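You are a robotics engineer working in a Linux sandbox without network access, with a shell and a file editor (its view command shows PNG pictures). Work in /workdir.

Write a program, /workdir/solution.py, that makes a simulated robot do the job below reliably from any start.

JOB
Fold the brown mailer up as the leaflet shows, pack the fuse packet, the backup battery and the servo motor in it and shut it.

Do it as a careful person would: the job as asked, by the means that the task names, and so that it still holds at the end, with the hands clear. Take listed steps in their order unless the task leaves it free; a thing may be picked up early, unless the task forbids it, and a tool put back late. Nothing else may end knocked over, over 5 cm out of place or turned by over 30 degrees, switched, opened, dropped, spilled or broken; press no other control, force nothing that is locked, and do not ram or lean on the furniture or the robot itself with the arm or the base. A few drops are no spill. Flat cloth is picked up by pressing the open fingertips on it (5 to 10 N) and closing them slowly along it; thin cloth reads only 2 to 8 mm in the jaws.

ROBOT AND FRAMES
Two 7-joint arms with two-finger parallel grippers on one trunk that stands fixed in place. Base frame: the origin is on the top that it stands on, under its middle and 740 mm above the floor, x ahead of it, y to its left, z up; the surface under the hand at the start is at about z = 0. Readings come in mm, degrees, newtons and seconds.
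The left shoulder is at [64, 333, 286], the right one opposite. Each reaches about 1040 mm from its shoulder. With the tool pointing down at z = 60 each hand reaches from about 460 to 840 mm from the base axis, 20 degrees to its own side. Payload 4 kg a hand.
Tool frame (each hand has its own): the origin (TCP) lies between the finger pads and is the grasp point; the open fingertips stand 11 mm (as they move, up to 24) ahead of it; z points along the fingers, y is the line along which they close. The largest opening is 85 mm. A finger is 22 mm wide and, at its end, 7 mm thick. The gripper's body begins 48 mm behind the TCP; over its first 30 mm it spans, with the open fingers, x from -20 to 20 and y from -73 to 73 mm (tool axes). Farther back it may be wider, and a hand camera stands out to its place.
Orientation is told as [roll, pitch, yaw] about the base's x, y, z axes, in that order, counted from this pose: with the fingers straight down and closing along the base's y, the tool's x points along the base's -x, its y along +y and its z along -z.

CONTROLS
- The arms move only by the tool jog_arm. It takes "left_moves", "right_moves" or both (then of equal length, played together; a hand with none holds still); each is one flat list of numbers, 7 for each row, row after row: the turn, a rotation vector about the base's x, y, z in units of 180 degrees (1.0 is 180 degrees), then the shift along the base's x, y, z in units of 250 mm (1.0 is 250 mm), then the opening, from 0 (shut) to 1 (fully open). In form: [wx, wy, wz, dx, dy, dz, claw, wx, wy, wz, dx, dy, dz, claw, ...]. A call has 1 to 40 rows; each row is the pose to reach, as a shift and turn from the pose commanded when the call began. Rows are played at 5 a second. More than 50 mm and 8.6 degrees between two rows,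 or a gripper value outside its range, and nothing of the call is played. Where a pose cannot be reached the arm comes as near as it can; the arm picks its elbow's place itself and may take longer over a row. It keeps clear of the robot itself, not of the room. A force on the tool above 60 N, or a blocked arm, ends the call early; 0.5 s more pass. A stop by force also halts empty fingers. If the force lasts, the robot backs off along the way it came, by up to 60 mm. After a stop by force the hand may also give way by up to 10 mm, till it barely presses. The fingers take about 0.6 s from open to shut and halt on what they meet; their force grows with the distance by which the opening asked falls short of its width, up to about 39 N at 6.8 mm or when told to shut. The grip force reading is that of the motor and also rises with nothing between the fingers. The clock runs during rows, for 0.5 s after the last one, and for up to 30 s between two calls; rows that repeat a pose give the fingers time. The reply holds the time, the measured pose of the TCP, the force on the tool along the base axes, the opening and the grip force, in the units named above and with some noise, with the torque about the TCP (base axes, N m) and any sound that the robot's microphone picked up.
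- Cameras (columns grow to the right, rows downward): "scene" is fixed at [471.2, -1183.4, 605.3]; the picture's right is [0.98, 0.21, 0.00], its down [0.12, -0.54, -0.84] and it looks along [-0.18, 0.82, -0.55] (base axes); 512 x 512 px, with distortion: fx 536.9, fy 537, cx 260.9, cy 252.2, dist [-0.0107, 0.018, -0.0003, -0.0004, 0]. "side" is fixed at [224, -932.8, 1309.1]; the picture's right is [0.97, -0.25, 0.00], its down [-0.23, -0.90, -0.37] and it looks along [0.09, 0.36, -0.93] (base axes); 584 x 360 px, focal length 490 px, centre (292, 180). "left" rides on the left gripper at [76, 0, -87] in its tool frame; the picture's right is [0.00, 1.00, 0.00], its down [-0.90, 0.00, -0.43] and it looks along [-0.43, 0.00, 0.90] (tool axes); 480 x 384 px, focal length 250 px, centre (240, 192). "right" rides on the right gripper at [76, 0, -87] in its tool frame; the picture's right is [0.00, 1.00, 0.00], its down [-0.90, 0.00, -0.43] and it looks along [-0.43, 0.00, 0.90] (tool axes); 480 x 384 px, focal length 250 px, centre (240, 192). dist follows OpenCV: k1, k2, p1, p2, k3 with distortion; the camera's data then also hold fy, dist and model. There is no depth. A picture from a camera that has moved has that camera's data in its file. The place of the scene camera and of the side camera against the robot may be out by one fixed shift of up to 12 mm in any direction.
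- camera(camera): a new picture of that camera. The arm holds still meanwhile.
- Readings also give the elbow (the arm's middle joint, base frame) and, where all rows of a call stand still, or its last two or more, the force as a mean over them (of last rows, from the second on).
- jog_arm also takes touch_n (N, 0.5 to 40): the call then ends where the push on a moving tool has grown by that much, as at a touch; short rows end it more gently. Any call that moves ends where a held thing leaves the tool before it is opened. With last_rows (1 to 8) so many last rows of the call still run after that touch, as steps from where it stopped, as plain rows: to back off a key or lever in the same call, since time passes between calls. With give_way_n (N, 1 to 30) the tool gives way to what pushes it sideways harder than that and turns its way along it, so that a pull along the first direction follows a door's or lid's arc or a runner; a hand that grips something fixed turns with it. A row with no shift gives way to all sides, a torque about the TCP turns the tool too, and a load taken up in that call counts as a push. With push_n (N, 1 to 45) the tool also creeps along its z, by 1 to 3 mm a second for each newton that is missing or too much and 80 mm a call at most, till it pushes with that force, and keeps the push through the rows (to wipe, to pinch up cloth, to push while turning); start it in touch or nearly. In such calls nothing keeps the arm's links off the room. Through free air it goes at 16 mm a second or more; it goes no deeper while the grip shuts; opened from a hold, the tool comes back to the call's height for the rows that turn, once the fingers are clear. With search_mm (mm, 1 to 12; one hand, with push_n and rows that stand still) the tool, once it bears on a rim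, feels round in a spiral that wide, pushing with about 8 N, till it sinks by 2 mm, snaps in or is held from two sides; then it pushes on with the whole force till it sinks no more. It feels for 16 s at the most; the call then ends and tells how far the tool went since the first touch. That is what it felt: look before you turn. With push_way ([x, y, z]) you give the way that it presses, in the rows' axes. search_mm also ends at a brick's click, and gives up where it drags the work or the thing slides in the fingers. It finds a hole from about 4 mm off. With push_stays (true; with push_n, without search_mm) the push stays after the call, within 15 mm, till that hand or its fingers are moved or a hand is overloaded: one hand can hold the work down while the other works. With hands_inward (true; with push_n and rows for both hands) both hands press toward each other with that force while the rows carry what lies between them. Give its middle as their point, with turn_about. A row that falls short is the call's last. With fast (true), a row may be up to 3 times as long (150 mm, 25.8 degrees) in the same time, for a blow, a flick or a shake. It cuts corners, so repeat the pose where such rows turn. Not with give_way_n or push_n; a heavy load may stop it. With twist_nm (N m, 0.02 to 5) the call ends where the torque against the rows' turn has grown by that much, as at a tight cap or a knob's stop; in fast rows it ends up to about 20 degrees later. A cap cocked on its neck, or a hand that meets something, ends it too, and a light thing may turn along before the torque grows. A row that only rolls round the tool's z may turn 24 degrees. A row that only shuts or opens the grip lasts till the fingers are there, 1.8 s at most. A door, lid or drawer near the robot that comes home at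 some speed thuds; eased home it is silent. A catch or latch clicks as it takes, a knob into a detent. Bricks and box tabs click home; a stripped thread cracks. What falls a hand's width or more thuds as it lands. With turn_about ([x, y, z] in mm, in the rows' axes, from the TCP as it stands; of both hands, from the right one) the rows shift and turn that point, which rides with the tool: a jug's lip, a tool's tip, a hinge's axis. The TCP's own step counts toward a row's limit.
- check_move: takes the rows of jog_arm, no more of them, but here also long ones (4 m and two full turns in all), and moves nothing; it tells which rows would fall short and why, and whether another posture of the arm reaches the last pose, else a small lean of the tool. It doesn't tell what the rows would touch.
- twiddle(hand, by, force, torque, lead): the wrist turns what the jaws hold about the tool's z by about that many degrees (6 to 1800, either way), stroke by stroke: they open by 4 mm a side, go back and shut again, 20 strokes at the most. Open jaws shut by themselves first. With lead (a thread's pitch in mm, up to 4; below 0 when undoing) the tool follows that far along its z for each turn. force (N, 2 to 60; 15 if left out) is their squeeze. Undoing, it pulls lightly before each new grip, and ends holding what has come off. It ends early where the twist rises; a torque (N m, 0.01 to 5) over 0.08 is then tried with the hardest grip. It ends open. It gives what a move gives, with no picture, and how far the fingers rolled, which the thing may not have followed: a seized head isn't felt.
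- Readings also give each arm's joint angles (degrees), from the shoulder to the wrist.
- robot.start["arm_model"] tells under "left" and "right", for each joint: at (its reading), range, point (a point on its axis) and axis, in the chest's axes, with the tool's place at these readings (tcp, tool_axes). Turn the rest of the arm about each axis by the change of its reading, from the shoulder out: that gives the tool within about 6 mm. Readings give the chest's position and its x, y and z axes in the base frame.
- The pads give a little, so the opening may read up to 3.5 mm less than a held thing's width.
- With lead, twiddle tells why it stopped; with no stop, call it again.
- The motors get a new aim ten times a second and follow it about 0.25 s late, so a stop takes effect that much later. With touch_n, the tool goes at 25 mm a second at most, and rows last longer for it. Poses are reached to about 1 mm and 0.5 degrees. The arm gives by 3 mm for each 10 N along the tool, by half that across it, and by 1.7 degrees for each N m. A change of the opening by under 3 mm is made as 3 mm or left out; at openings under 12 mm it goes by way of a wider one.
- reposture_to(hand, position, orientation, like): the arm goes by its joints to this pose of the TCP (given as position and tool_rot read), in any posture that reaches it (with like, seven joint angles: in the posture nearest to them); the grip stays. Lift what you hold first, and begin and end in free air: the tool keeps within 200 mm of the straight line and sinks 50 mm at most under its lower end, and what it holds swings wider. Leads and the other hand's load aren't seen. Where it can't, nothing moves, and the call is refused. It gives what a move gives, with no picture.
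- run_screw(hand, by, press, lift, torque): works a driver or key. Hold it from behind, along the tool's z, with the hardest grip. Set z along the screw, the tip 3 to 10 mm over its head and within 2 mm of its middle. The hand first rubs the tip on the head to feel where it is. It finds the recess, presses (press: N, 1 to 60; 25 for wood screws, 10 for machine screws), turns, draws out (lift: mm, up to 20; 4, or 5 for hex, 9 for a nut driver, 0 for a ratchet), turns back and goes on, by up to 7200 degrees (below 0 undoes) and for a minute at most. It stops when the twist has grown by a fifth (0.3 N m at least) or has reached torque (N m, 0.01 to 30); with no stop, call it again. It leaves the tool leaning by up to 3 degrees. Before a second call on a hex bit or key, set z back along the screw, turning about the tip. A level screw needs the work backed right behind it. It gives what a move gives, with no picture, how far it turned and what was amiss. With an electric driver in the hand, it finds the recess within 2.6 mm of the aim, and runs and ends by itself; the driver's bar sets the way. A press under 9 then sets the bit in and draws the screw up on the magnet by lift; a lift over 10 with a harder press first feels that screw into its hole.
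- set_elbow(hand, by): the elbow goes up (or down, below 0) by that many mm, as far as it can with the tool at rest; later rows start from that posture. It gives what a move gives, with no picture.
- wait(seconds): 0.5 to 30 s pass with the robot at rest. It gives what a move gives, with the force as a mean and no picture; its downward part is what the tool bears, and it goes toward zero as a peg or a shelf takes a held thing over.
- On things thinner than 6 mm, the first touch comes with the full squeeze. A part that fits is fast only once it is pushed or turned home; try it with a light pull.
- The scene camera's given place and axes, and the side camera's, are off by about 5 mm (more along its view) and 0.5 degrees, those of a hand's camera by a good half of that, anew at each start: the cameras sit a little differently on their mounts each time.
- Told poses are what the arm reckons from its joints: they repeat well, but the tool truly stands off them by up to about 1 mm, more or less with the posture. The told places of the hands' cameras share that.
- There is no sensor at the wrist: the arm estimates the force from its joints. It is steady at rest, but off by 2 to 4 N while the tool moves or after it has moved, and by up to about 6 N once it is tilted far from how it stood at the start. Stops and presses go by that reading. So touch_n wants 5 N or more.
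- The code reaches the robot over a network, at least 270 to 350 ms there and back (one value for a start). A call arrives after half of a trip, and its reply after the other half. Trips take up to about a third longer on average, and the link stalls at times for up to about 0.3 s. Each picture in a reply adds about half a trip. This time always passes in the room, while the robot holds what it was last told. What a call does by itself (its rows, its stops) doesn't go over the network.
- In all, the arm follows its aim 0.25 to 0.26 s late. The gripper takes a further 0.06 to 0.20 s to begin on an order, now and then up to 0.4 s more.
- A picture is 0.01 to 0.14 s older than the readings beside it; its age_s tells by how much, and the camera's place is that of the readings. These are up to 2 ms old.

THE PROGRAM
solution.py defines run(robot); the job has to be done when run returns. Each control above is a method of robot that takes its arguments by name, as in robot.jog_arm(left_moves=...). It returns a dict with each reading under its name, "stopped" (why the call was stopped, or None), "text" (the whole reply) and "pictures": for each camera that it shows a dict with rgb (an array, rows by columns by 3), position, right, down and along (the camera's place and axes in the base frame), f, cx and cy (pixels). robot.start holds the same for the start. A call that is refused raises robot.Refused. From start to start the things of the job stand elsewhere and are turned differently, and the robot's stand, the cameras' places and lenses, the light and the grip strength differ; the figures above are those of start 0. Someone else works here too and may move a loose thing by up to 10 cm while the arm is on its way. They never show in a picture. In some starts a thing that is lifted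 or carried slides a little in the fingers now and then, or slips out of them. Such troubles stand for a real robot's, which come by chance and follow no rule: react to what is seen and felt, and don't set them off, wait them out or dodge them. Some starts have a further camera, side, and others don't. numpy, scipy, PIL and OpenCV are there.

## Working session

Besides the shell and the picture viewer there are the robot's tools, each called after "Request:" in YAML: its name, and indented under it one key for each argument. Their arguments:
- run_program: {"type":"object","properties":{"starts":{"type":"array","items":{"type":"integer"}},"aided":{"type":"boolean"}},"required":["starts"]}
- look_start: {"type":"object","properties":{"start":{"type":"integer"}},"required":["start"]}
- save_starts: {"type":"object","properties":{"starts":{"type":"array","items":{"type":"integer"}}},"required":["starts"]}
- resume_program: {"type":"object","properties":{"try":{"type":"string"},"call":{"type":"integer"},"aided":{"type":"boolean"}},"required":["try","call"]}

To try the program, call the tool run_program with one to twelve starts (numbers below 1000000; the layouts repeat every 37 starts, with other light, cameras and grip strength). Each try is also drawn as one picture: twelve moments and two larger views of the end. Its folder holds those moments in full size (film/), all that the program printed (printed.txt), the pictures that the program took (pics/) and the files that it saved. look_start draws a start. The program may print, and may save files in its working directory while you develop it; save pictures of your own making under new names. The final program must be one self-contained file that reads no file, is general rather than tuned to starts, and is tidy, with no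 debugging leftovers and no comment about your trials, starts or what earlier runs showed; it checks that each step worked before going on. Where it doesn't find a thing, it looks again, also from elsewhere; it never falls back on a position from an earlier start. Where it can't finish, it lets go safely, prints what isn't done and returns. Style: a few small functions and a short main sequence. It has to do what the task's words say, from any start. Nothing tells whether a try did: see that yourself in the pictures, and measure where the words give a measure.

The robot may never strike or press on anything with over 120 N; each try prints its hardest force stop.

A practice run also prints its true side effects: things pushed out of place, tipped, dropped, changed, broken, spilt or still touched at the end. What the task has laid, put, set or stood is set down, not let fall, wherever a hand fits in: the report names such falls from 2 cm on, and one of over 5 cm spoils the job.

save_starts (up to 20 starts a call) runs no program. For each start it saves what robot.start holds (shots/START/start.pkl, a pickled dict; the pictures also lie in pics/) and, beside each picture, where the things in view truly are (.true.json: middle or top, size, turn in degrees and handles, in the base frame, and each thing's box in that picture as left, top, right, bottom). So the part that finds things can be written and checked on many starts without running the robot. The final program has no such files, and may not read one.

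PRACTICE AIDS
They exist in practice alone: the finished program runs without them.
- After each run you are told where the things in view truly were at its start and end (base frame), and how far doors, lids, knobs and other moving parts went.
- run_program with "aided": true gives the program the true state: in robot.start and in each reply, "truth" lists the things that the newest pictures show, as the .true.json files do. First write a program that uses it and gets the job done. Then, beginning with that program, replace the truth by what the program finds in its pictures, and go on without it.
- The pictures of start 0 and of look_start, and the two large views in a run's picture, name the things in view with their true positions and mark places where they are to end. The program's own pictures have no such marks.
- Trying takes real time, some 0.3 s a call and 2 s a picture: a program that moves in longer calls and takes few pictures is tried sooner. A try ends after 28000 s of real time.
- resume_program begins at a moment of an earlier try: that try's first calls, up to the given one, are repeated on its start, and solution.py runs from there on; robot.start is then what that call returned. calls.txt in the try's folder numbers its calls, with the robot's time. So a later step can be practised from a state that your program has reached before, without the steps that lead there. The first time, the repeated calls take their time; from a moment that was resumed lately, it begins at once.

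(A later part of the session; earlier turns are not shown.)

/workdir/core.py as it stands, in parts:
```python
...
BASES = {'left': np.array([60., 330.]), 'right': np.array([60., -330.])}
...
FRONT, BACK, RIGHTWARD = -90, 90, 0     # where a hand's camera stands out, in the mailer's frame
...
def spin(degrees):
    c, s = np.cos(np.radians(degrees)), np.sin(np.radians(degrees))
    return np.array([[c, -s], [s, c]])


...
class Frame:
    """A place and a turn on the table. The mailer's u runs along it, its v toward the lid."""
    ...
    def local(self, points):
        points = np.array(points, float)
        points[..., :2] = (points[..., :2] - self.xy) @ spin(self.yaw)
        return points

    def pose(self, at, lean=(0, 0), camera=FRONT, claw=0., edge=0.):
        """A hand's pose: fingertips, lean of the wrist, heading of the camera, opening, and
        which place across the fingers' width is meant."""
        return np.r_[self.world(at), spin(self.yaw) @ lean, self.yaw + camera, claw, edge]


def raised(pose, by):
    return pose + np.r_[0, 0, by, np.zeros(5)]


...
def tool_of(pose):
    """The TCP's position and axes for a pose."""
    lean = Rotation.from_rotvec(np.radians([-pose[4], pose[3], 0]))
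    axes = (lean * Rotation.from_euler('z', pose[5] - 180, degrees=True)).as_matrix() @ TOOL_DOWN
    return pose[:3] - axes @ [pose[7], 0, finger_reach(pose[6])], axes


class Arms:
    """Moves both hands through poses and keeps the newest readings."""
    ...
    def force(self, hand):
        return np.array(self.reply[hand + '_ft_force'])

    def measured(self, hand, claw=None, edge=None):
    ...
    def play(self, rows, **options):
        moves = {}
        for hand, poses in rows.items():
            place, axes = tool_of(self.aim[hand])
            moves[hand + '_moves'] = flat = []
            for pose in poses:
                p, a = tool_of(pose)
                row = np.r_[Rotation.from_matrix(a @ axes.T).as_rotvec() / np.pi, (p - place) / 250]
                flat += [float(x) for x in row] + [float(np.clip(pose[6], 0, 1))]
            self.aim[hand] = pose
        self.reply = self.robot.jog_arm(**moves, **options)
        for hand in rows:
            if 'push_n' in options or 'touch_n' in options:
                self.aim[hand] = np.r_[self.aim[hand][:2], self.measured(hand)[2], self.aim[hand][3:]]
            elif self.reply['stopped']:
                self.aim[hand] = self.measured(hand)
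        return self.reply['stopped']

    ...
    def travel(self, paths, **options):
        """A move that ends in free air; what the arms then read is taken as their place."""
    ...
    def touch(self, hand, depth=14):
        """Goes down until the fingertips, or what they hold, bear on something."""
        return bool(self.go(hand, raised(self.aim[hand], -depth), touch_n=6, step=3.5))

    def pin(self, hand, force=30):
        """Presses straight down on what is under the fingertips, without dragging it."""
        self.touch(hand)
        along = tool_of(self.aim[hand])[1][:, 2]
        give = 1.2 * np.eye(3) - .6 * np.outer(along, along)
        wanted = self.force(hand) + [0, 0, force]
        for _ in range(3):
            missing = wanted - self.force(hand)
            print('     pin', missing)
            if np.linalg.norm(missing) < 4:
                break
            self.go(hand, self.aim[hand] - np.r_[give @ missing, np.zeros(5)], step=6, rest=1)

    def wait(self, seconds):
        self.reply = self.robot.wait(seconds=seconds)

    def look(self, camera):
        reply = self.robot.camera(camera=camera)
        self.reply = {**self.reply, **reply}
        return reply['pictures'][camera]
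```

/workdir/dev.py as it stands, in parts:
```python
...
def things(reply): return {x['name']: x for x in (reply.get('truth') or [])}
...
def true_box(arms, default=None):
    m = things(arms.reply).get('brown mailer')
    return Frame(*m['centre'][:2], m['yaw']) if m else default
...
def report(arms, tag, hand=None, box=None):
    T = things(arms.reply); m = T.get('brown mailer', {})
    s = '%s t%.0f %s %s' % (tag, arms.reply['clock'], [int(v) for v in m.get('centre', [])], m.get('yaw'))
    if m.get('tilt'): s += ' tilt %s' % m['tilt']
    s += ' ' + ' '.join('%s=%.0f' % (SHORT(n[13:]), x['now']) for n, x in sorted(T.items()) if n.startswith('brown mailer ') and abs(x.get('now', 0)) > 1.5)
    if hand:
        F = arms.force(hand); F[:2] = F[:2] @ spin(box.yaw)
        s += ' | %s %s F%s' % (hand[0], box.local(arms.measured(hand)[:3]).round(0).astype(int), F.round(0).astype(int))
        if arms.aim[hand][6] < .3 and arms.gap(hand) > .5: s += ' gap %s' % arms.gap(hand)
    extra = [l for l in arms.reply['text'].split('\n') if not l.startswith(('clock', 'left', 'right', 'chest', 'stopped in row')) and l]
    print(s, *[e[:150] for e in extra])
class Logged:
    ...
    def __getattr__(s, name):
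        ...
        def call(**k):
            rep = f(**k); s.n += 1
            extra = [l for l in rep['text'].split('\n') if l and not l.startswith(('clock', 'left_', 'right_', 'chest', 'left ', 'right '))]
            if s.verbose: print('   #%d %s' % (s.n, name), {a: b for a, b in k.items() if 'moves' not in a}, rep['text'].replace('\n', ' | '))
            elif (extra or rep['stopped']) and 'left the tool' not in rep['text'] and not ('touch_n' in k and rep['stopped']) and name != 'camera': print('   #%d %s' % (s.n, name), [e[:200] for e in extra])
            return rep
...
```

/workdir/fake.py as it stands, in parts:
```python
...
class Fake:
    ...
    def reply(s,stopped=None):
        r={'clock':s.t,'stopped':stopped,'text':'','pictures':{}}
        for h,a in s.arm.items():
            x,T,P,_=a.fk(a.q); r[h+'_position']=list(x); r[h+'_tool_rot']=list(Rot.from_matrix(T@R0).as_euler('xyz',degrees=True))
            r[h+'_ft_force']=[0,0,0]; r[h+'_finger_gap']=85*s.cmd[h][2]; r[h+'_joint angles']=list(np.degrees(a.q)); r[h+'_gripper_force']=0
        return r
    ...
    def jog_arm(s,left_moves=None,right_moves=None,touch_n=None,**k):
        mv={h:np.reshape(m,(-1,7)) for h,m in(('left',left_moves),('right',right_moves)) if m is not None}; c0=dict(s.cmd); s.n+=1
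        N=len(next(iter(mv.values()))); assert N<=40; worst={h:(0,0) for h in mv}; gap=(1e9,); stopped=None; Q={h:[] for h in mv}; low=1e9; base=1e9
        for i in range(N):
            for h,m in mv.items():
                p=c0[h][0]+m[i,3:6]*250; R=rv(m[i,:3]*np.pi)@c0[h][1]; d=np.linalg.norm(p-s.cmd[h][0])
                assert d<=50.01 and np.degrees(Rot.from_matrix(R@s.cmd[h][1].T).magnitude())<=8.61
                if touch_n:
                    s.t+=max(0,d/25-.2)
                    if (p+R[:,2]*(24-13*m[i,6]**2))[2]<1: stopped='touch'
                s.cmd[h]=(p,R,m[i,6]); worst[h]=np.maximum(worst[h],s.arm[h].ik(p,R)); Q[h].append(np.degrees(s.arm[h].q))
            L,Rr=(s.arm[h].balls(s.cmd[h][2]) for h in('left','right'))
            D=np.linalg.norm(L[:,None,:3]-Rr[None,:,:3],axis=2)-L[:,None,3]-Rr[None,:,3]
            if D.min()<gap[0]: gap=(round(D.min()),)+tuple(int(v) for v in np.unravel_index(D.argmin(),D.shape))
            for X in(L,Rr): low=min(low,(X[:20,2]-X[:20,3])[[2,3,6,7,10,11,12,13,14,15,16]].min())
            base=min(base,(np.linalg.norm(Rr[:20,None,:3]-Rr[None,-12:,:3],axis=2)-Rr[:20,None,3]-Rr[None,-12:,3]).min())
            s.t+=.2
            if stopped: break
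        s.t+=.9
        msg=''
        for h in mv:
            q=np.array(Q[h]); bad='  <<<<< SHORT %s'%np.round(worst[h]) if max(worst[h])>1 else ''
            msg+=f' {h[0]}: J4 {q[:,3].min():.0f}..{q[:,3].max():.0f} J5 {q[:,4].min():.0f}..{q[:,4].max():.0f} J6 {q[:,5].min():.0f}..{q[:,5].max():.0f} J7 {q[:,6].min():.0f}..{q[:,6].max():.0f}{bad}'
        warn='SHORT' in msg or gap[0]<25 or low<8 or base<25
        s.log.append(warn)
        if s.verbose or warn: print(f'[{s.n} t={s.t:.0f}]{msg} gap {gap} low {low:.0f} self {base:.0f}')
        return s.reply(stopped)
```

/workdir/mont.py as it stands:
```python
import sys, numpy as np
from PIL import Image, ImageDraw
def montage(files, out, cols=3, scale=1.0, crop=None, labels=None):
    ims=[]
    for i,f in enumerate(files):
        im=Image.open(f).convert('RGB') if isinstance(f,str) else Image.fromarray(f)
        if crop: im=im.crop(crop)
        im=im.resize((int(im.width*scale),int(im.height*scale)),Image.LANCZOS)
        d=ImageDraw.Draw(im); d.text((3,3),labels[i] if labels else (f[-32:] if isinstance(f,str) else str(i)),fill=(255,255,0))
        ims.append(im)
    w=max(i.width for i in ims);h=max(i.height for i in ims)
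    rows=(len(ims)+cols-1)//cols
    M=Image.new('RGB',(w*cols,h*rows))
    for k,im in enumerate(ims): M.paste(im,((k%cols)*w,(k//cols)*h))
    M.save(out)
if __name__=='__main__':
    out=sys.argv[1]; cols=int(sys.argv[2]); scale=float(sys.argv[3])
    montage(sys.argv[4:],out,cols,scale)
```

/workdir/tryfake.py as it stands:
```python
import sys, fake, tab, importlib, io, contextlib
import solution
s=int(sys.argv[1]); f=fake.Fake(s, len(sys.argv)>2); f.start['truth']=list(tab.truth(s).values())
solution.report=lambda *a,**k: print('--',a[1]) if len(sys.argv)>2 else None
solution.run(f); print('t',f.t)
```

```bash
cd /workdir; python3 - <<'EOF'
s=open('core.py').read()
old=s[s.index("    def pin(self"):s.index("    def wait(self")]
new='''    def pin(self, hand, force=27, brace=(0, 0)):
        """Presses down on what is under the fingertips until this hand moves again.
        The arm's give is allowed for, so that the fingers drag only as hard as brace asks."""
        self.touch(hand)
        along = tool_of(self.aim[hand])[1][:, 2]
        give = 1.2 * np.eye(3) - .6 * np.outer(along, along)
        load = give @ [*brace, -force] + [0, 0, .3 * force]
        self.go(hand, self.aim[hand] + np.r_[load, np.zeros(5)], step=8, rest=5,
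                push_n=force, push_stays=True, push_way=[0, 0, -1])

'''
s=s.replace(old,new)
old=s[s.index("        for hand in rows:\n            if 'push_n'"):s.index("        return self.reply['stopped']")]
new='''        for hand in rows:
            if 'touch_n' in options:
                self.aim[hand] = np.r_[self.aim[hand][:2], self.measured(hand)[2], self.aim[hand][3:]]
            elif self.reply['stopped'] or 'push_n' in options:
                self.aim[hand] = self.measured(hand)
'''
s=s.replace(old,new)
open('core.py','w').write(s)
s=open('dev.py').read()
s=s.replace("'left ', 'right '))]","'left ', 'right ', 'stops so far'))]").replace("'stopped in row'))","'stopped in row', 'stops so'))")
open('dev.py','w').write(s)
EOF
cat > seq1.py <<'EOF'
def run(robot):
    robot = Logged(robot); arms = Arms(robot); arms.aim['right'] = arms.measured('right', 0., -11.); arms.aim['left'] = arms.measured('left', 0., 0.)
    u, side = 70, 2.5; box = true_box(arms); V = spin(box.yaw) @ [0, 1]
    arms.pin('left', brace=-7 * V); print(true_box(arms).xy, arms.force('left')[:2] @ spin(box.yaw), arms.force('left')[2])
    arms.touch('right'); z0 = arms.aim['right'][2]
    def at(s, z, lean=0): return box.pose((u, -57.5 - s, z), (side, -lean), FRONT, edge=-11)
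    def go(tag, *path, **k):
        arms.go('right', *path, **k); p = box.local(arms.measured('right')[:3]); a = things(arms.reply).get('brown mailer front wall', {}).get('now')
        F = np.r_[arms.force('right')[:2] @ spin(box.yaw), arms.force('right')[2]] - F0; c, s = np.cos(np.radians(a)), np.sin(np.radians(a))
        print(tag, round(arms.reply['clock']), p[1:], F, 'Fr %.1f Ft %.1f' % (-F[1] * c + F[2] * s, -F[1] * s - F[2] * c), a, 'lap %.1f' % (62 * s - p[2]), box.local(true_box(arms).xy), round(arms.force('left')[2]))
    F0 = np.r_[arms.force('right')[:2] @ spin(box.yaw), arms.force('right')[2]]
    push = dict(push_n=17, push_way=[*V, 0])
    go('edge', at(58, z0), step=3, rest=5, **push)
    p = arms.aim['right']
    go('lift', *[p + np.r_[V * 62 * (1 - np.cos(a)), 62 * np.sin(a), np.zeros(5)] for a in np.radians(np.arange(3, 46, 3))], **push)
    arms.travel({'right': [arms.aim['right'] - np.r_[V * 25, 15, np.zeros(5)]]}, step=10); go('off', at(68, z0 + 4))
    def arc(d):
        a = np.radians(d); r = np.interp(d, [15, 45, 70, 90], [57, 54, 50, 48])
        return at(r * np.cos(a) + 1.5 * np.sin(a), z0 + np.interp(d, [15, 45, 70, 90], [4, 32, 43, 46]) if d < 90 else 1.5 + r * np.sin(a) - 1.5 * np.cos(a), np.interp(d, [45, 90], [0, 15]))
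    last = 10
    for d in (15, 30, 45, 60, 90, 120, 140):
        go(d, *[arc(x) for x in np.arange(d, last, -5)[::-1]], rest=1); last = d
    arms.wait(8)
    go('free', arc(115), arc(90), at(25, 55, 15), at(25, 95, 5), step=15)
    for i in range(2): arms.wait(10); report(arms, 'rest')
EOF
cat core.py dev.py seq1.py > solution.py
```

```text
(no output)
```

Request:
resume_program:
  try: "runs/014_start33"
  call: 1
  aided: true

```text
start 33: the program ran to its end; ended at 69 s after 18 calls; force stops 0; side effects: spares mailer is still touched; picture: runs/021_start33/film.png
truly, at the start (base frame, mm): brown mailer middle [318.0, -444.0, 2.0], turned -69.0 degrees; fuse packet middle [503.0, -657.0, 9.0], turned -113.0 degrees; brown mailer inside top [322.0, -442.0, 3.0], turned -69.0 degrees; backup battery middle [641.0, -555.0, 9.0], turned -105.0 degrees; servo motor middle [449.0, -722.0, 9.0], turned 118.0 degrees; leaflet middle [607.0, -165.0, 133.0], turned -42.0 degrees; brown mailer right back ear middle [443.0, -526.0, 2.0], turned to 0.0 degrees (shut 90.0, open 0.0); brown mailer right lid wing middle [523.0, -485.0, 2.0], turned to 0.0 degrees (shut 90.0, open 0.0); brown mailer right outer wall middle [364.0, -565.0, 2.0], turned to -0.0 degrees (shut 90.0, open 0.0); brown mailer back wall middle [402.0, -412.0, 2.0], turned to -0.0 degrees (shut 90.0, open 0.0); brown mailer right wall top middle [376.0, -598.0, 2.0], turned to 0.0 degrees (shut 90.0, open 0.0); brown mailer lid middle [484.0, -382.0, 2.0], turned to -0.0 degrees (shut 90.0, open 0.0); brown mailer right inner wall middle [388.0, -630.0, 2.0], turned to 0.0 degrees (shut 90.0, open 0.0); brown mailer right front ear middle [278.0, -587.0, 2.0],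 turned to -0.0 degrees (shut 90.0, open 0.0); brown mailer tuck flap middle [562.0, -352.0, 2.0], turned to -0.0 degrees (shut 90.0, open 0.0); brown mailer front wall middle [235.0, -475.0, 2.0], turned to 0.0 degrees (shut 90.0, open 0.0)
truly, at the end (base frame, mm): brown mailer middle [322.0, -444.0, 2.0], turned -68.0 degrees; fuse packet middle [503.0, -657.0, 9.0], turned -113.0 degrees; brown mailer inside top [326.0, -443.0, 3.0], turned -68.0 degrees; backup battery middle [641.0, -555.0, 9.0], turned -105.0 degrees; servo motor middle [449.0, -722.0, 9.0], turned 118.0 degrees; brown mailer back wall middle [404.0, -411.0, 2.0], turned to 0.1 degrees (shut 90.0, open 0.0); brown mailer front wall middle [263.0, -468.0, 32.0], turned to 78.7 degrees (shut 90.0, open 0.0); brown mailer right front ear middle [309.0, -580.0, 31.0], turned to -0.0 degrees (shut 90.0, open 0.0); brown mailer right back ear middle [448.0, -523.0, 2.0], turned to 0.3 degrees (shut 90.0, open 0.0); brown mailer right outer wall middle [371.0, -565.0, 2.0], turned to 0.0 degrees (shut 90.0, open 0.0); brown mailer left back ear middle [358.0, -300.0, 2.0], turned to 0.0 degrees (shut 90.0, open 0.0); brown mailer left outer wall middle [273.0, -324.0, 2.0], turned to 0.1 degrees (shut 90.0, open 0.0); brown mailer lid middle [485.0, -378.0, 2.0], turned to -0.1 degrees (shut 90.0, open 0.0); brown mailer right wall top middle [384.0, -597.0, 2.0], turned to -0.0 degrees (shut 90.0, open 0.0); brown mailer left front ear middle [218.0, -357.0, 31.0], turned to -0.1 degrees (shut 90.0, open 0.0); brown mailer right lid wing middle [527.0, -480.0, 2.0], turned to 0.1 degrees (shut 90.0, open 0.0)
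truly, parts that move: brown mailer right back ear turns from 90 (shut) to 0 (open) degrees: 0 at the start, 0 to 0.3 on the way, 0.3 at the end; brown mailer right lid wing turns from 90 (shut) to 0 (open) degrees: 0 at the start, 0 to 0.1 on the way, 0.1 at the end; brown mailer right outer wall turns from 90 (shut) to 0 (open) degrees: -0 at the start, -0 to 0.1 on the way, 0 at the end; brown mailer back wall turns from 90 (shut) to 0 (open) degrees: -0 at the start, -0 to 0.1 on the way, 0.1 at the end; brown mailer right wall top turns from 90 (shut) to 0 (open) degrees: 0 at the start, 0 to 0 on the way, -0 at the end; brown mailer lid turns from 90 (shut) to 0 (open) degrees: -0 at the start, -0.1 to -0 on the way, -0.1 at the end; brown mailer right inner wall turns from 90 (shut) to 0 (open) degrees: 0 at the start, 0 to 0 on the way, -0 at the end; brown mailer right front ear turns from 90 (shut) to 0 (open) degrees: -0 at the start, -0 to 0.1 on the way, -0 at the end
[ 318. -444.] [-7.   6.6] 26.3
edge 16 [-115.1    0.4] [  3.1 -19.3   3.4] Fr 19.3 Ft -3.4 -0.0 lap -0.4 [0.5 4.1] 27
lift 20 [-96.3  45.4] [  2.2 -12.9   3.6] Fr 11.6 Ft 6.7 45.6 lap -1.1 [0.5 4.1] 27
     resync right [ 2.7  4.8 -1.7 -0.3 -0.5  0.4  0.   0. ]
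off 23 [-125.6    4.4] [ 1.9 -0.9  0.4] Fr 1.0 Ft -0.1 18.9 lap 15.6 [1.4 3.7] 27
15 24 [-113.1    3.6] [-0.7 -2.1  0. ] Fr 2.0 Ft 0.7 18.9 lap 16.4 [1.4 3.7] 27
30 26 [-107.6   17.8] [-0.5 -7.  -2.2] Fr 5.1 Ft 5.3 28.7 lap 12.0 [1.4 3.7] 27
45 28 [-98.2  31.8] [ 0.1 -5.2 -1.3] Fr 2.8 Ft 4.5 43.7 lap 11.0 [1.4 3.7] 26
60 29 [-87.   39.5] [-0.1 -7.8 -0.2] Fr 4.2 Ft 6.6 56.2 lap 12.0 [1.4 3.7] 26
90 32 [-60.5  48.9] [-0.4 -5.7 -1.8] Fr -0.9 Ft 5.9 81.5 lap 12.5 [1.4 3.7] 26
120 34 [-35.5  45. ] [-1.4 -5.5  1.7] Fr -0.5 Ft 5.7 112.2 lap 12.4 [1.4 3.7] 26
140 36 [-22.1  34.8] [ 0.6 -4.   3. ] Fr -0.6 Ft 5.0 133.4 lap 10.2 [1.4 3.7] 26
free 47 [-82.9  95.7] [ 1.1 -2.8 -2.1] Fr -1.5 Ft 3.1 78.8 lap -34.9 [1.4 3.7] 27
rest t58 [322, -444, 2] -68.0 front=79
rest t69 [322, -444, 2] -68.0 front=79
```

```bash
cd /workdir; cat > seq.py <<'EOF'
P1 = Frame(280, -435, -62)
P2 = Frame(345, -385, -55)
def unit(v): return np.asarray(v, float) / np.linalg.norm(v)
def polar(r, degrees): return r * np.cos(np.radians(degrees)), r * np.sin(np.radians(degrees))
def room_lean(box, u, v):
    """A lean along the mailer that keeps the right wrist off its own base."""
    base = box.local(BASES['right'])
    return np.interp(np.hypot(u - base[0], v - base[1]), [200, 290], [20, 0]) * np.sign(u - base[0])
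def raise_front(arms, box):
    w = unit(box.local(BASES['left'])); base = box.local(BASES['right']); inward = spin(box.yaw) @ [0, 1]
    u = max((-70, -35, 35, 70), key=lambda u: 3 * min(np.hypot(u - base[0], 126 + base[1]), 290) - u * w[0])
    side = room_lean(box, u, -126)
    L = box.pose((u + 45 * w[0], 35, 16), 35 * w, np.degrees(np.arctan2(w[1], w[0])) - 90)
    def at(s, z, lean=0): return box.pose((u, -57.5 - s, z), (side, -lean), FRONT, edge=-11)
    def go(tag, *path, **k): arms.go('right', *path, **k); report(arms, tag, 'right', box)
    arms.travel({'right': [raised(at(68, 7), 200), at(68, 7)], 'left': [raised(L, 200) + np.r_[60 * unit(L[3:5]), np.zeros(6)], L]})
    arms.pin('left', brace=-7 * inward); arms.touch('right'); z0 = arms.aim['right'][2]
    push = dict(push_n=17, push_way=[*inward, 0])
    go('edge', at(58, z0), step=3, rest=5, **push)
    p = arms.aim['right']
    box = Frame(*(box.xy + inward * (box.local(p[:3])[1] + 119.5)), box.yaw)
    go('lift', *[p + np.r_[inward * (62 - s), z, np.zeros(5)] for s, z in zip(*polar(62, np.arange(3, 46, 3)))], **push)
    arms.travel({'right': [arms.aim['right'] - np.r_[inward * 25, 15, np.zeros(5)], at(68, z0 + 4)]}, step=15)
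    def arc(d):
        s, z = polar(np.interp(d, [15, 45, 70, 90], [57, 54, 50, 48]), d)
        return at(s + 1.5, np.interp(d, [15, 45, 70, 90], [4, 32, 43, 48]) if d < 90 else z + 2, np.interp(d, [45, 90], [0, 15]))
    go('over', *[arc(d) for d in (*range(15, 60, 5), *range(60, 141, 10), 143)])
    arms.wait(10); report(arms, 'dwell')
    go('free', arc(115), arc(90), at(25, 55, 15), at(25, 95, 5), step=20)
    arms.travel({'left': [raised(L, 40), P1.pose((-330, 30, 300), (-20, 0), RIGHTWARD, 1.)]}); report(arms, 'left away')
    return box
def slide(arms, box, goal, at=(75, -57.5)):
    def grip(frame, z, claw): return frame.pose((*at, z), (room_lean(frame, *at), 0), RIGHTWARD, claw)
    arms.travel({'right': [grip(box, 95, .6), grip(box, 38, .6)]})
    arms.go('right', grip(box, 38, 0.)); report(arms, 'pinched', 'right', box)
    n = int(abs(goal.yaw - box.yaw) // 6) + 1
    arms.go('right', *[grip(Frame(*(box.xy + (goal.xy - box.xy) * t), box.yaw + (goal.yaw - box.yaw) * t), 38, 0.) for t in np.linspace(0, 1, n + 1)[1:]], step=25)
    report(arms, 'slid', 'right', goal)
    arms.go('right', grip(goal, 38, .5)); arms.travel({'right': [grip(goal, 100, .5)]})
def raise_back(arms, box):
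    L = box.pose((-140, -12, 20), (-35, 0), RIGHTWARD); outward = spin(box.yaw) @ [0, 1]
    def at(s, z, lean=0): return box.pose((-40, 57.5 + s, z), (0, lean), BACK, edge=-11)
    def go(tag, *path, **k): arms.go('right', *path, **k); report(arms, tag, 'right', box)
    arms.travel({'left': [raised(L, 150), L], 'right': [raised(at(236, 7), 120), at(236, 7)]})
    arms.pin('left', brace=3 * outward); arms.touch('right'); z0 = arms.aim['right'][2]; report(arms, 'touch', 'right', box)
    go('edge', at(225, z0), step=3, rest=1)
    def chord(d): s, z = polar(np.interp(d, [0, 10, 25, 50], [225, 224, 219, 216]), d); return at(s, z + z0)
    go('c10', *[chord(d) for d in np.arange(1, 11, 1.5)])
    go('c25', *[chord(d) for d in np.arange(13, 26, 3)])
    go('c49', *[chord(d) for d in np.arange(28, 50, 3)]); arms.look('scene')
    go('off', at(190, 150), at(228, 110), at(228, 50), step=20)
    def face(d): s, z = polar(219, d); return at(s, z - 25)
    go('p45', *[face(d) for d in range(20, 46, 5)])
    go('p75', *[face(d) for d in range(50, 76, 5)]); arms.look('scene')
    go('b90', at(45, 150, 12), at(36, 100, 22), at(28, 60, 28), at(18, 46, 28), at(1.5, 46, 20), step=20, turn=6)
    go('over', *[at(s + 1.5, z + 2, 20) for s, z in zip(*polar(46, np.array([100, 110, 120, 130, 140, 143])))]); arms.look('scene')
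    arms.wait(10); report(arms, 'dwell')
    go('free', at(-5, 46, 25), at(30, 50, 25), at(90, 90, 20), step=20)
    arms.travel({'left': [raised(L, 40), raised(L, 200)], 'right': [at(100, 180, 10), at(100, 280, 0)]}); arms.look('scene'); report(arms, 'back done')
def run(robot):
    robot = Logged(robot); arms = Arms(robot); box = true_box(arms)
    box = raise_front(arms, box)
    slide(arms, box, P1); arms.look('scene'); report(arms, 'at P1')
    raise_back(arms, true_box(arms, P1))
EOF
cat core.py dev.py seq.py > solution.py; python3 tryfake.py 33
```

```text
[3 t=12] l: J4 58..59 J5 -14..-12 J6 19..21 J7 -79..-77 gap (117, 3, 10) low 6 self 149
[4 t=13] r: J4 136..136 J5 -3..-3 J6 14..15 J7 -99..-99 gap (116, 3, 10) low 6 self 149
[5 t=16] r: J4 135..136 J5 -3..-3 J6 14..15 J7 -101..-100 gap (108, 3, 10) low 6 self 149
[6 t=20] r: J4 133..135 J5 -3..-3 J6 15..25 J7 -105..-101 gap (106, 10, 3) low 6 self 150
[7 t=21] r: J4 134..135 J5 -2..-2 J6 15..23 J7 -103..-101 gap (113, 10, 3) low 6 self 149
[8 t=26] r: J4 133..135 J5 -30..-3 J6 16..22 J7 -106..-79 gap (55, 3, 2) low 6 self 150
[9 t=39] r: J4 130..135 J5 -31..-13 J6 18..35 J7 -95..-67 gap (63, 3, 2) low 6 self 147
[16 t=57] l: J4 94..100 J5 12..29 J6 -1..51 J7 -54..-28 r: J4 94..129 J5 3..8 J6 36..55 J7 -20..13 gap (-4, 15, 33) low 43 self 158
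[30 t=100] l: J4 90..101 J5 24..27 J6 -2..29 J7 -50..-40 r: J4 100..105 J5 0..8 J6 62..73 J7 16..27 gap (20, 15, 33) low 41 self 227
t 100.10000000000043
```

```bash
cd /workdir; python3 - <<'EOF'
s=open('seq.py').read()
s=s.replace("arms.travel({'left': [raised(L, 150), L], 'right': [raised(at(236, 7), 120), at(236, 7)]})","near = box.pose((-250, 10, 70), (-35, 0), RIGHTWARD)\n    arms.travel({'left': [near, raised(L, 20), L], 'right': [raised(at(236, 7), 120), at(236, 30), at(236, 7)]})")
s=s.replace("'left': [raised(L, 40), raised(L, 200)], 'right': [at(100, 180, 10), at(100, 280, 0)]","'left': [raised(L, 40), near], 'right': [at(100, 180, 10), at(100, 280, 0)]")
s=s.replace("P1.pose((-330, 30, 300), (-20, 0), RIGHTWARD, 1.)","P1.pose((-300, 60, 180), (-30, 0), RIGHTWARD)")
open('seq.py','w').write(s)
s=open('fake.py').read()
s=s.replace("or low<8","or low<0")
open('fake.py','w').write(s)
EOF
cat core.py dev.py seq.py > solution.py; python3 tryfake.py 33
```

```text
t 99.70000000000043
```

Request:
run_program:
  starts: [33]
  aided: true

```text
start 33: the program ran to its end; ended at 104 s after 37 calls; force stops 0; side effects: none; picture: runs/022_start33/film.png
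truly, at the start (base frame, mm): brown mailer middle [318.0, -444.0, 2.0], turned -69.0 degrees; fuse packet middle [503.0, -657.0, 9.0], turned -113.0 degrees; brown mailer inside top [322.0, -442.0, 3.0], turned -69.0 degrees; backup battery middle [641.0, -555.0, 9.0], turned -105.0 degrees; servo motor middle [449.0, -722.0, 9.0], turned 118.0 degrees; leaflet middle [607.0, -165.0, 133.0], turned -42.0 degrees; brown mailer right back ear middle [443.0, -526.0, 2.0], turned to 0.0 degrees (shut 90.0, open 0.0); brown mailer right lid wing middle [523.0, -485.0, 2.0], turned to 0.0 degrees (shut 90.0, open 0.0); brown mailer right outer wall middle [364.0, -565.0, 2.0], turned to -0.0 degrees (shut 90.0, open 0.0); brown mailer back wall middle [402.0, -412.0, 2.0], turned to -0.0 degrees (shut 90.0, open 0.0); brown mailer right wall top middle [376.0, -598.0, 2.0], turned to 0.0 degrees (shut 90.0, open 0.0); brown mailer lid middle [484.0, -382.0, 2.0], turned to -0.0 degrees (shut 90.0, open 0.0); brown mailer right inner wall middle [388.0, -630.0, 2.0], turned to 0.0 degrees (shut 90.0, open 0.0); brown mailer right front ear middle [278.0, -587.0, 2.0], turned to -0.0 degrees (shut 90.0, open 0.0); brown mailer tuck flap middle [562.0, -352.0, 2.0], turned to -0.0 degrees (shut 90.0, open 0.0); brown mailer front wall middle [235.0, -475.0, 2.0], turned to 0.0 degrees (shut 90.0, open 0.0)
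truly, at the end (base frame, mm): brown mailer middle [277.0, -428.0, 2.0], turned -63.0 degrees; fuse packet middle [503.0, -657.0, 9.0], turned -113.0 degrees; brown mailer inside top [281.0, -426.0, 3.0], turned -63.0 degrees; backup battery middle [641.0, -555.0, 9.0], turned -105.0 degrees; servo motor middle [449.0, -722.0, 9.0], turned 118.0 degrees; brown mailer left inner wall middle [187.0, -251.0, 2.0], turned to 0.0 degrees (shut 90.0, open 0.0); brown mailer left wall top middle [202.0, -281.0, 2.0], turned to 1.1 degrees (shut 90.0, open 0.0); pink cloth middle [181.0, -59.0, 17.0], its own corners [[122.0, -114.0, 1.0], [200.0, -96.0, 1.0], [264.0, 38.0, 1.0], [152.0, 24.0, 6.0]], 26% lying open; blue cloth middle [24.0, -187.0, 23.0], its own corners [[24.0, -181.0, 1.0], [75.0, -227.0, 1.0], [113.0, -222.0, 3.0], [-37.0, -138.0, 16.0]], 18% lying open; brown mailer left outer wall middle [218.0, -313.0, 2.0], turned to -0.0 degrees (shut 90.0, open 0.0); brown mailer left front ear middle [167.0, -349.0, 31.0], turned to -0.7 degrees (shut 90.0, open 0.0); brown mailer left back ear middle [301.0, -281.0, 2.0], turned to 0.1 degrees (shut 90.0, open 0.0); brown mailer left lid wing middle [385.0, -250.0, 2.0], turned to 0.1 degrees (shut 90.0, open 0.0); brown mailer front wall middle [222.0, -456.0, 33.0], turned to 82.4 degrees (shut 90.0, open 0.0); brown mailer back wall middle [357.0, -388.0, 2.0], turned to 0.0 degrees (shut 90.0, open 0.0); brown mailer lid middle [434.0, -348.0, 2.0], turned to 0.0 degrees (shut 90.0, open 0.0)
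truly, parts that move: brown mailer right back ear turns from 90 (shut) to 0 (open) degrees: 0 at the start, 0 to 0.9 on the way, 0.9 at the end; brown mailer right lid wing turns from 90 (shut) to 0 (open) degrees: 0 at the start, 0 to 0.8 on the way, 0.8 at the end; brown mailer right outer wall turns from 90 (shut) to 0 (open) degrees: -0 at the start, -0 to 1 on the way, 0.5 at the end; brown mailer back wall turns from 90 (shut) to 0 (open) degrees: -0 at the start, -0 to -0 on the way, 0 at the end; brown mailer right wall top turns from 90 (shut) to 0 (open) degrees: 0 at the start, 0 to 0 on the way, -0 at the end; brown mailer lid turns from 90 (shut) to 0 (open) degrees: -0 at the start, -0 to -0 on the way, 0 at the end; brown mailer right inner wall turns from 90 (shut) to 0 (open) degrees: 0 at the start, 0 to 0 on the way, 0 at the end; brown mailer right front ear turns from 90 (shut) to 0 (open) degrees: -0 at the start, -8.9 to -0 on the way, -0.7 at the end
edge t17 [321, -444, 2] -68.0  | r [  73 -116    0] F[  6 -17   2]
lift t20 [322, -444, 2] -68.0 front=45 | r [  73 -101   45] F[  3 -11   4]
     resync right [ 3.6  5.4 -1.9 -0.2 -0.5  0.7  0.   0. ]
over t27 [321, -444, 2] -68.0 front=138 LFE=-6 RFE=-6 | r [ 71 -22  34] F[ 0 -4  8]
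dwell t38 [321, -444, 2] -68.0 front=139 LFE=-9 RFE=-9
free t41 [321, -444, 2] -68.0 front=83 | r [ 70 -84  96] F[ 1  1 -1]
     resync left [ -9.6   5.4 -28.9  -1.5  -1.4   0.3   0.    0. ]
left away t44 [315, -442, 2] -69.0 front=82
pinched t50 [321, -441, 2] -69.0 front=90 | r [ 76 -57  39] F[1 1 1] gap 2.7
slid t51 [280, -433, 3] -62.0 tilt 1 front=90 | r [ 76 -58  38] F[2 2 1] gap 2.7
at P1 t54 [280, -433, 2] -62.0 front=83 taken
touch t64 [280, -433, 2] -62.0 front=83 | r [-39 293   3] F[ 2 -2  0]
edge t66 [280, -433, 2] -62.0 front=83 | r [-39 282   3] F[1 0 1]
c10 t69 [280, -433, 2] -62.0 front=83 | r [-39 278  42] F[ 1  2 -2]
c25 t71 [280, -433, 2] -62.0 front=83 | r [-39 255  95] F[ 1  1 -2]
c49 t73 [280, -433, 2] -62.0 front=83 | r [-39 199 165] F[ 1  1 -2]
off t77 [280, -433, 2] -62.0 front=83 | r [-39 286  50] F[1 0 0]
p45 t79 [280, -433, 2] -62.0 front=83 | r [-39 211 129] F[ 0  1 -2]
p75 t81 [280, -433, 2] -62.0 front=83 | r [-40 114 186] F[ 1  2 -1]
b90 t85 [280, -434, 2] -62.0 front=83 | r [-40  59  46] F[-1  2  0]
over t87 [280, -434, 2] -62.0 front=82 | r [-39  22  29] F[1 1 1]
dwell t98 [280, -434, 2] -62.0 front=82
free t101 [280, -434, 2] -62.0 front=82 | r [-40 147  91] F[ 0  1 -1]
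     resync left [ -0.6   9.7 -20.8   0.7  -1.3  -0.3   0.    0. ]
back done t103 [277, -428, 2] -63.0 front=82 taken
```

```bash
cd /workdir; ls runs/022_start33/film runs/022_start33/pics | tr '\n' ' '; cat runs/022_start33/calls.txt | sed -n 16,24p | tr '\n' ';'; python3 mont.py v/m.png 2 1 runs/022_start33/film/07* runs/022_start33/film/08*
```

```text
runs/022_start33/film: 00_0s.png 01_14s.png 02_21s.png 03_38s.png 04_50s.png 05_61s.png 06_67s.png 07_74s.png 08_81s.png 09_87s.png 10_98s.png 11_104s.png  runs/022_start33/pics: 000_left.json 000_left.png 000_right.json 000_right.png 000_scene.json 000_scene.png 000_side.json 000_side.png 024_scene.json 024_scene.png 036_scene.json 036_scene.png 041_scene.json 041_scene.png 045_scene.json 045_scene.png 050_scene.json 050_scene.png 16 53.7 s jog_arm;17 54.1 s camera;18 58.5 s jog_arm;19 60.6 s jog_arm;20 62.9 s jog_arm;21 64.5 s jog_arm;22 66.5 s jog_arm;23 68.8 s jog_arm;24 70.8 s jog_arm;
```

View /workdir/v/m.png

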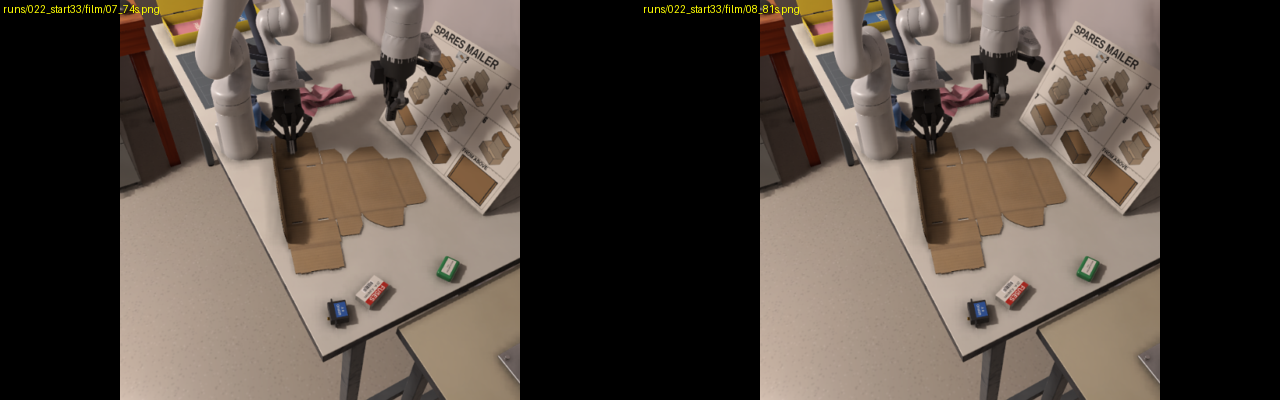

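```bash
cd /workdir; python3 - <<'EOF'
s=open('core.py').read()
old=s[s.index("        load = give @"):s.index("    def wait(self")]
new='''        load = np.r_[(give @ [*brace, -force])[:2], -force, np.zeros(5)]
        self.go(hand, raised(self.aim[hand] + load, force / 2), step=8, rest=5,
                push_n=force, push_stays=True, push_way=[0, 0, -1])
        self.aim[hand] = self.aim[hand] + load

    def unpin(self, hand, *path):
        self.travel({hand: [raised(self.measured(hand), 4), *path]}, step=25)

'''
s=s.replace(old,new)
open('core.py','w').write(s)
s=open('seq.py').read()
s=s.replace("P1 = Frame(280, -435, -62)","P1 = Frame(265, -449, -70)")
s=s.replace("arms.travel({'left': [raised(L, 40), P1.pose((-300, 60, 180), (-30, 0), RIGHTWARD)]})","arms.unpin('left', raised(L, 70), P1.pose((-280, 60, 150), (-30, 0), RIGHTWARD))")
s=s.replace("L = box.pose((-140, -12, 20)","L = box.pose((-140, 0, 20)")
s=s.replace("arms.travel({'left': [raised(L, 40), near], 'right': [at(100, 180, 10), at(100, 280, 0)]})","arms.unpin('left', raised(L, 20), near); arms.travel({'right': [at(100, 180, 10), at(100, 280, 0)]})")
open('seq.py','w').write(s)
s=open('dev.py').read()
s=s.replace("'stopped in row', 'stops so'))","'stopped in row', 'stops so', 'taken'))")
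open('dev.py','w').write(s)
EOF
cat core.py dev.py seq.py > solution.py; python3 tryfake.py 33
```

```text
     resync left [10.3 -4.3 27.  -0.  -0.   0.   0.   0. ]
     resync left [-0.8 -8.4 27.   0.  -0.  -0.   0.   0. ]
t 104.0000000000005
```

Request:
run_program:
  starts: [33]
  aided: true

```text
start 33: the program ran to its end; ended at 109 s after 38 calls; force stops 0; side effects: none; picture: runs/023_start33/film.png
truly, at the start (base frame, mm): brown mailer middle [318.0, -444.0, 2.0], turned -69.0 degrees; fuse packet middle [503.0, -657.0, 9.0], turned -113.0 degrees; brown mailer inside top [322.0, -442.0, 3.0], turned -69.0 degrees; backup battery middle [641.0, -555.0, 9.0], turned -105.0 degrees; servo motor middle [449.0, -722.0, 9.0], turned 118.0 degrees; leaflet middle [607.0, -165.0, 133.0], turned -42.0 degrees; brown mailer right back ear middle [443.0, -526.0, 2.0], turned to 0.0 degrees (shut 90.0, open 0.0); brown mailer right lid wing middle [523.0, -485.0, 2.0], turned to 0.0 degrees (shut 90.0, open 0.0); brown mailer right outer wall middle [364.0, -565.0, 2.0], turned to -0.0 degrees (shut 90.0, open 0.0); brown mailer back wall middle [402.0, -412.0, 2.0], turned to -0.0 degrees (shut 90.0, open 0.0); brown mailer right wall top middle [376.0, -598.0, 2.0], turned to 0.0 degrees (shut 90.0, open 0.0); brown mailer lid middle [484.0, -382.0, 2.0], turned to -0.0 degrees (shut 90.0, open 0.0); brown mailer right inner wall middle [388.0, -630.0, 2.0], turned to 0.0 degrees (shut 90.0, open 0.0); brown mailer right front ear middle [278.0, -587.0, 2.0], turned to -0.0 degrees (shut 90.0, open 0.0); brown mailer tuck flap middle [562.0, -352.0, 2.0], turned to -0.0 degrees (shut 90.0, open 0.0); brown mailer front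 wall middle [235.0, -475.0, 2.0], turned to 0.0 degrees (shut 90.0, open 0.0)
truly, at the end (base frame, mm): brown mailer middle [265.0, -449.0, 2.0], turned -70.0 degrees; fuse packet middle [503.0, -657.0, 9.0], turned -113.0 degrees; brown mailer inside top [269.0, -447.0, 3.0], turned -70.0 degrees; backup battery middle [641.0, -555.0, 9.0], turned -105.0 degrees; servo motor middle [449.0, -722.0, 9.0], turned 118.0 degrees; brown mailer left inner wall middle [198.0, -261.0, 2.0], turned to -0.0 degrees (shut 90.0, open 0.0); brown mailer left wall top middle [209.0, -293.0, 2.0], turned to 1.3 degrees (shut 90.0, open 0.0); pink cloth middle [181.0, -59.0, 17.0], its own corners [[122.0, -114.0, 1.0], [200.0, -96.0, 1.0], [264.0, 38.0, 1.0], [152.0, 24.0, 6.0]], 26% lying open; brown mailer left outer wall middle [221.0, -326.0, 2.0], turned to -0.0 degrees (shut 90.0, open 0.0); brown mailer left front ear middle [166.0, -356.0, 31.0], turned to -0.8 degrees (shut 90.0, open 0.0); blue cloth middle [24.0, -187.0, 23.0], its own corners [[24.0, -181.0, 1.0], [75.0, -227.0, 1.0], [113.0, -222.0, 3.0], [-37.0, -138.0, 16.0]], 18% lying open; brown mailer left back ear middle [307.0, -306.0, 2.0], turned to 0.0 degrees (shut 90.0, open 0.0); brown mailer left lid wing middle [394.0, -285.0, 10.0], turned to 0.1 degrees (shut 90.0, open 0.0); brown mailer front wall middle [207.0, -469.0, 33.0], turned to 82.6 degrees (shut 90.0, open 0.0); brown mailer back wall middle [349.0, -418.0, 2.0], turned to -0.0 degrees (shut 90.0, open 0.0); brown mailer lid middle [431.0, -389.0, 10.0], turned to 8.3 degrees (shut 90.0, open 0.0)
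truly, parts that move: brown mailer right back ear turns from 90 (shut) to 0 (open) degrees: 0 at the start, 0 to 2.3 on the way, 1.2 at the end; brown mailer right lid wing turns from 90 (shut) to 0 (open) degrees: 0 at the start, 0 to 1.2 on the way, 1.2 at the end; brown mailer right outer wall turns from 90 (shut) to 0 (open) degrees: -0 at the start, -0 to 2.6 on the way, 0.5 at the end; brown mailer back wall turns from 90 (shut) to 0 (open) degrees: -0 at the start, -0 to 6.9 on the way, -0 at the end; brown mailer right wall top turns from 90 (shut) to 0 (open) degrees: 0 at the start, 0 to 0.5 on the way, 0.5 at the end; brown mailer lid turns from 90 (shut) to 0 (open) degrees: -0 at the start, -0.1 to 22.2 on the way, 8.3 at the end; brown mailer right inner wall turns from 90 (shut) to 0 (open) degrees: 0 at the start, 0 to 0 on the way, 0 at the end; brown mailer right front ear turns from 90 (shut) to 0 (open) degrees: -0 at the start, -9.2 to 0.1 on the way, -0.8 at the end
edge t17 [321, -444, 2] -68.0  | r [  73 -117    0] F[  4 -17   3]
lift t20 [322, -444, 2] -68.0 front=45 | r [  73 -101   45] F[  3 -12   4]
     resync right [ 3.2  4.6 -1.6 -0.5 -0.4  0.4  0.   0. ]
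over t27 [322, -444, 2] -68.0 front=138 LFE=-6 RFE=-6 | r [ 70 -21  34] F[ 1 -5  7]
dwell t38 [322, -445, 2] -68.0 front=139 LFE=-9 RFE=-9
free t40 [322, -445, 2] -68.0 front=83 | r [ 70 -82  95] F[ 1  1 -2]
     resync left [ 0.6  1.3 -3.3 -1.6 -1.2 -0.   0.   0. ]
left away t46 [321, -444, 2] -68.0 front=83
pinched t51 [322, -445, 2] -69.0 front=90 | r [ 75 -57  38] F[ 1  0 -2] gap 2.7
slid t53 [266, -449, 7] -70.0 tilt 3 front=90 RBE=2 ROW=3 | r [ 76 -56  40] F[2 3 2] gap 2.7
at P1 t56 [266, -449, 2] -70.0 front=83
touch t66 [266, -450, 2] -70.0 front=83 | r [-39 294   0] F[1 0 0]
edge t68 [266, -450, 2] -70.0 front=83 | r [-39 289   1] F[2 8 0]
c10 t71 [266, -450, 2] -70.0 back=5 front=83 lid=7 tuck=2 | r [-39 284  41] F[ 2  8 -2]
c25 t73 [265, -450, 2] -70.0 back=7 front=83 lid=22 tuck=8 | r [-38 262  96] F[ 2 10  3]
c49 t75 [265, -450, 2] -70.0 front=83 lid=8 | r [-40 199 163] F[ 1  3 -3]
off t78 [265, -450, 2] -70.0 front=83 lid=8 | r [-40 286  49] F[1 0 0]
p45 t80 [265, -450, 2] -70.0 front=83 lid=8 | r [-39 213 130] F[ 1  2 -2]
p75 t83 [265, -450, 2] -70.0 front=83 lid=8 | r [-39 114 187] F[2 0 0]
b90 t87 [265, -450, 2] -70.0 front=83 lid=8 | r [-40  60  46] F[ 0  2 -1]
over t89 [265, -450, 2] -70.0 front=83 lid=8 | r [-40  23  30] F[1 0 0]
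dwell t100 [266, -450, 2] -70.0 front=83 lid=8
free t103 [266, -450, 2] -70.0 front=83 lid=8 | r [-40 148  91] F[-1  1 -2]
     resync left [-0.4  0.3  6.2  0.2 -1.6  0.1  0.   0. ]
back done t108 [265, -449, 2] -70.0 front=83 lid=8
```

```bash
cd /workdir; cat runs/023_start33/calls.txt | sed -n 17,27p | tr '\n' ';'; python3 - <<'EOF'
s=open('seq.py').read()
old=s[s.index("    def chord(d)"):s.index("    go('b90'")]
new='''    def chord(d): s, z = polar(np.interp(d, [0, 10, 25], [225, 224, 219]), d); return at(s, z + z0)
    go('c25', *[chord(d) for d in (*np.arange(1, 11, 1.5), *np.arange(13, 26, 3))])
    go('off', at(222, 80), at(234, 50), at(234, z0 + 2), step=20)
    def face(d): s, z = polar(np.interp(d, [5, 20, 45], [226, 223, 220]), d); return at(s, max(z - 18, z0 + 2))
    go('p20', *[face(d) for d in range(5, 21, 3)])
    go('p45', *[face(d) for d in range(25, 46, 5)])
    go('p75', *[face(d) for d in range(50, 76, 5)]); arms.look('scene')
'''
s=s.replace(old,new)
s=s.replace("go('b90', at(45, 150, 12), at(36, 100, 22), at(28, 60, 28), at(18, 46, 28), at(1.5, 46, 20), step=20, turn=6)","go('b70', at(45, 150, 12), at(36, 100, 22), step=20, turn=6); go('b90', at(28, 60, 28), at(18, 46, 28), at(1.5, 46, 20), step=20, turn=6)")
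open('seq.py','w').write(s)
EOF
cat > res.py <<'EOF'
def run(robot):
    robot = Logged(robot); arms = Arms(robot); raise_back(arms, true_box(arms, P1))
EOF
cat core.py dev.py seq.py res.py > solution.py
```

```text
17 56.2 s camera;18 60.6 s jog_arm;19 62.3 s jog_arm;20 64.6 s jog_arm;21 66.4 s jog_arm;22 68.4 s jog_arm;23 70.8 s jog_arm;24 72.7 s jog_arm;25 75.1 s jog_arm;26 75.5 s camera;27 78.4 s jog_arm;
```

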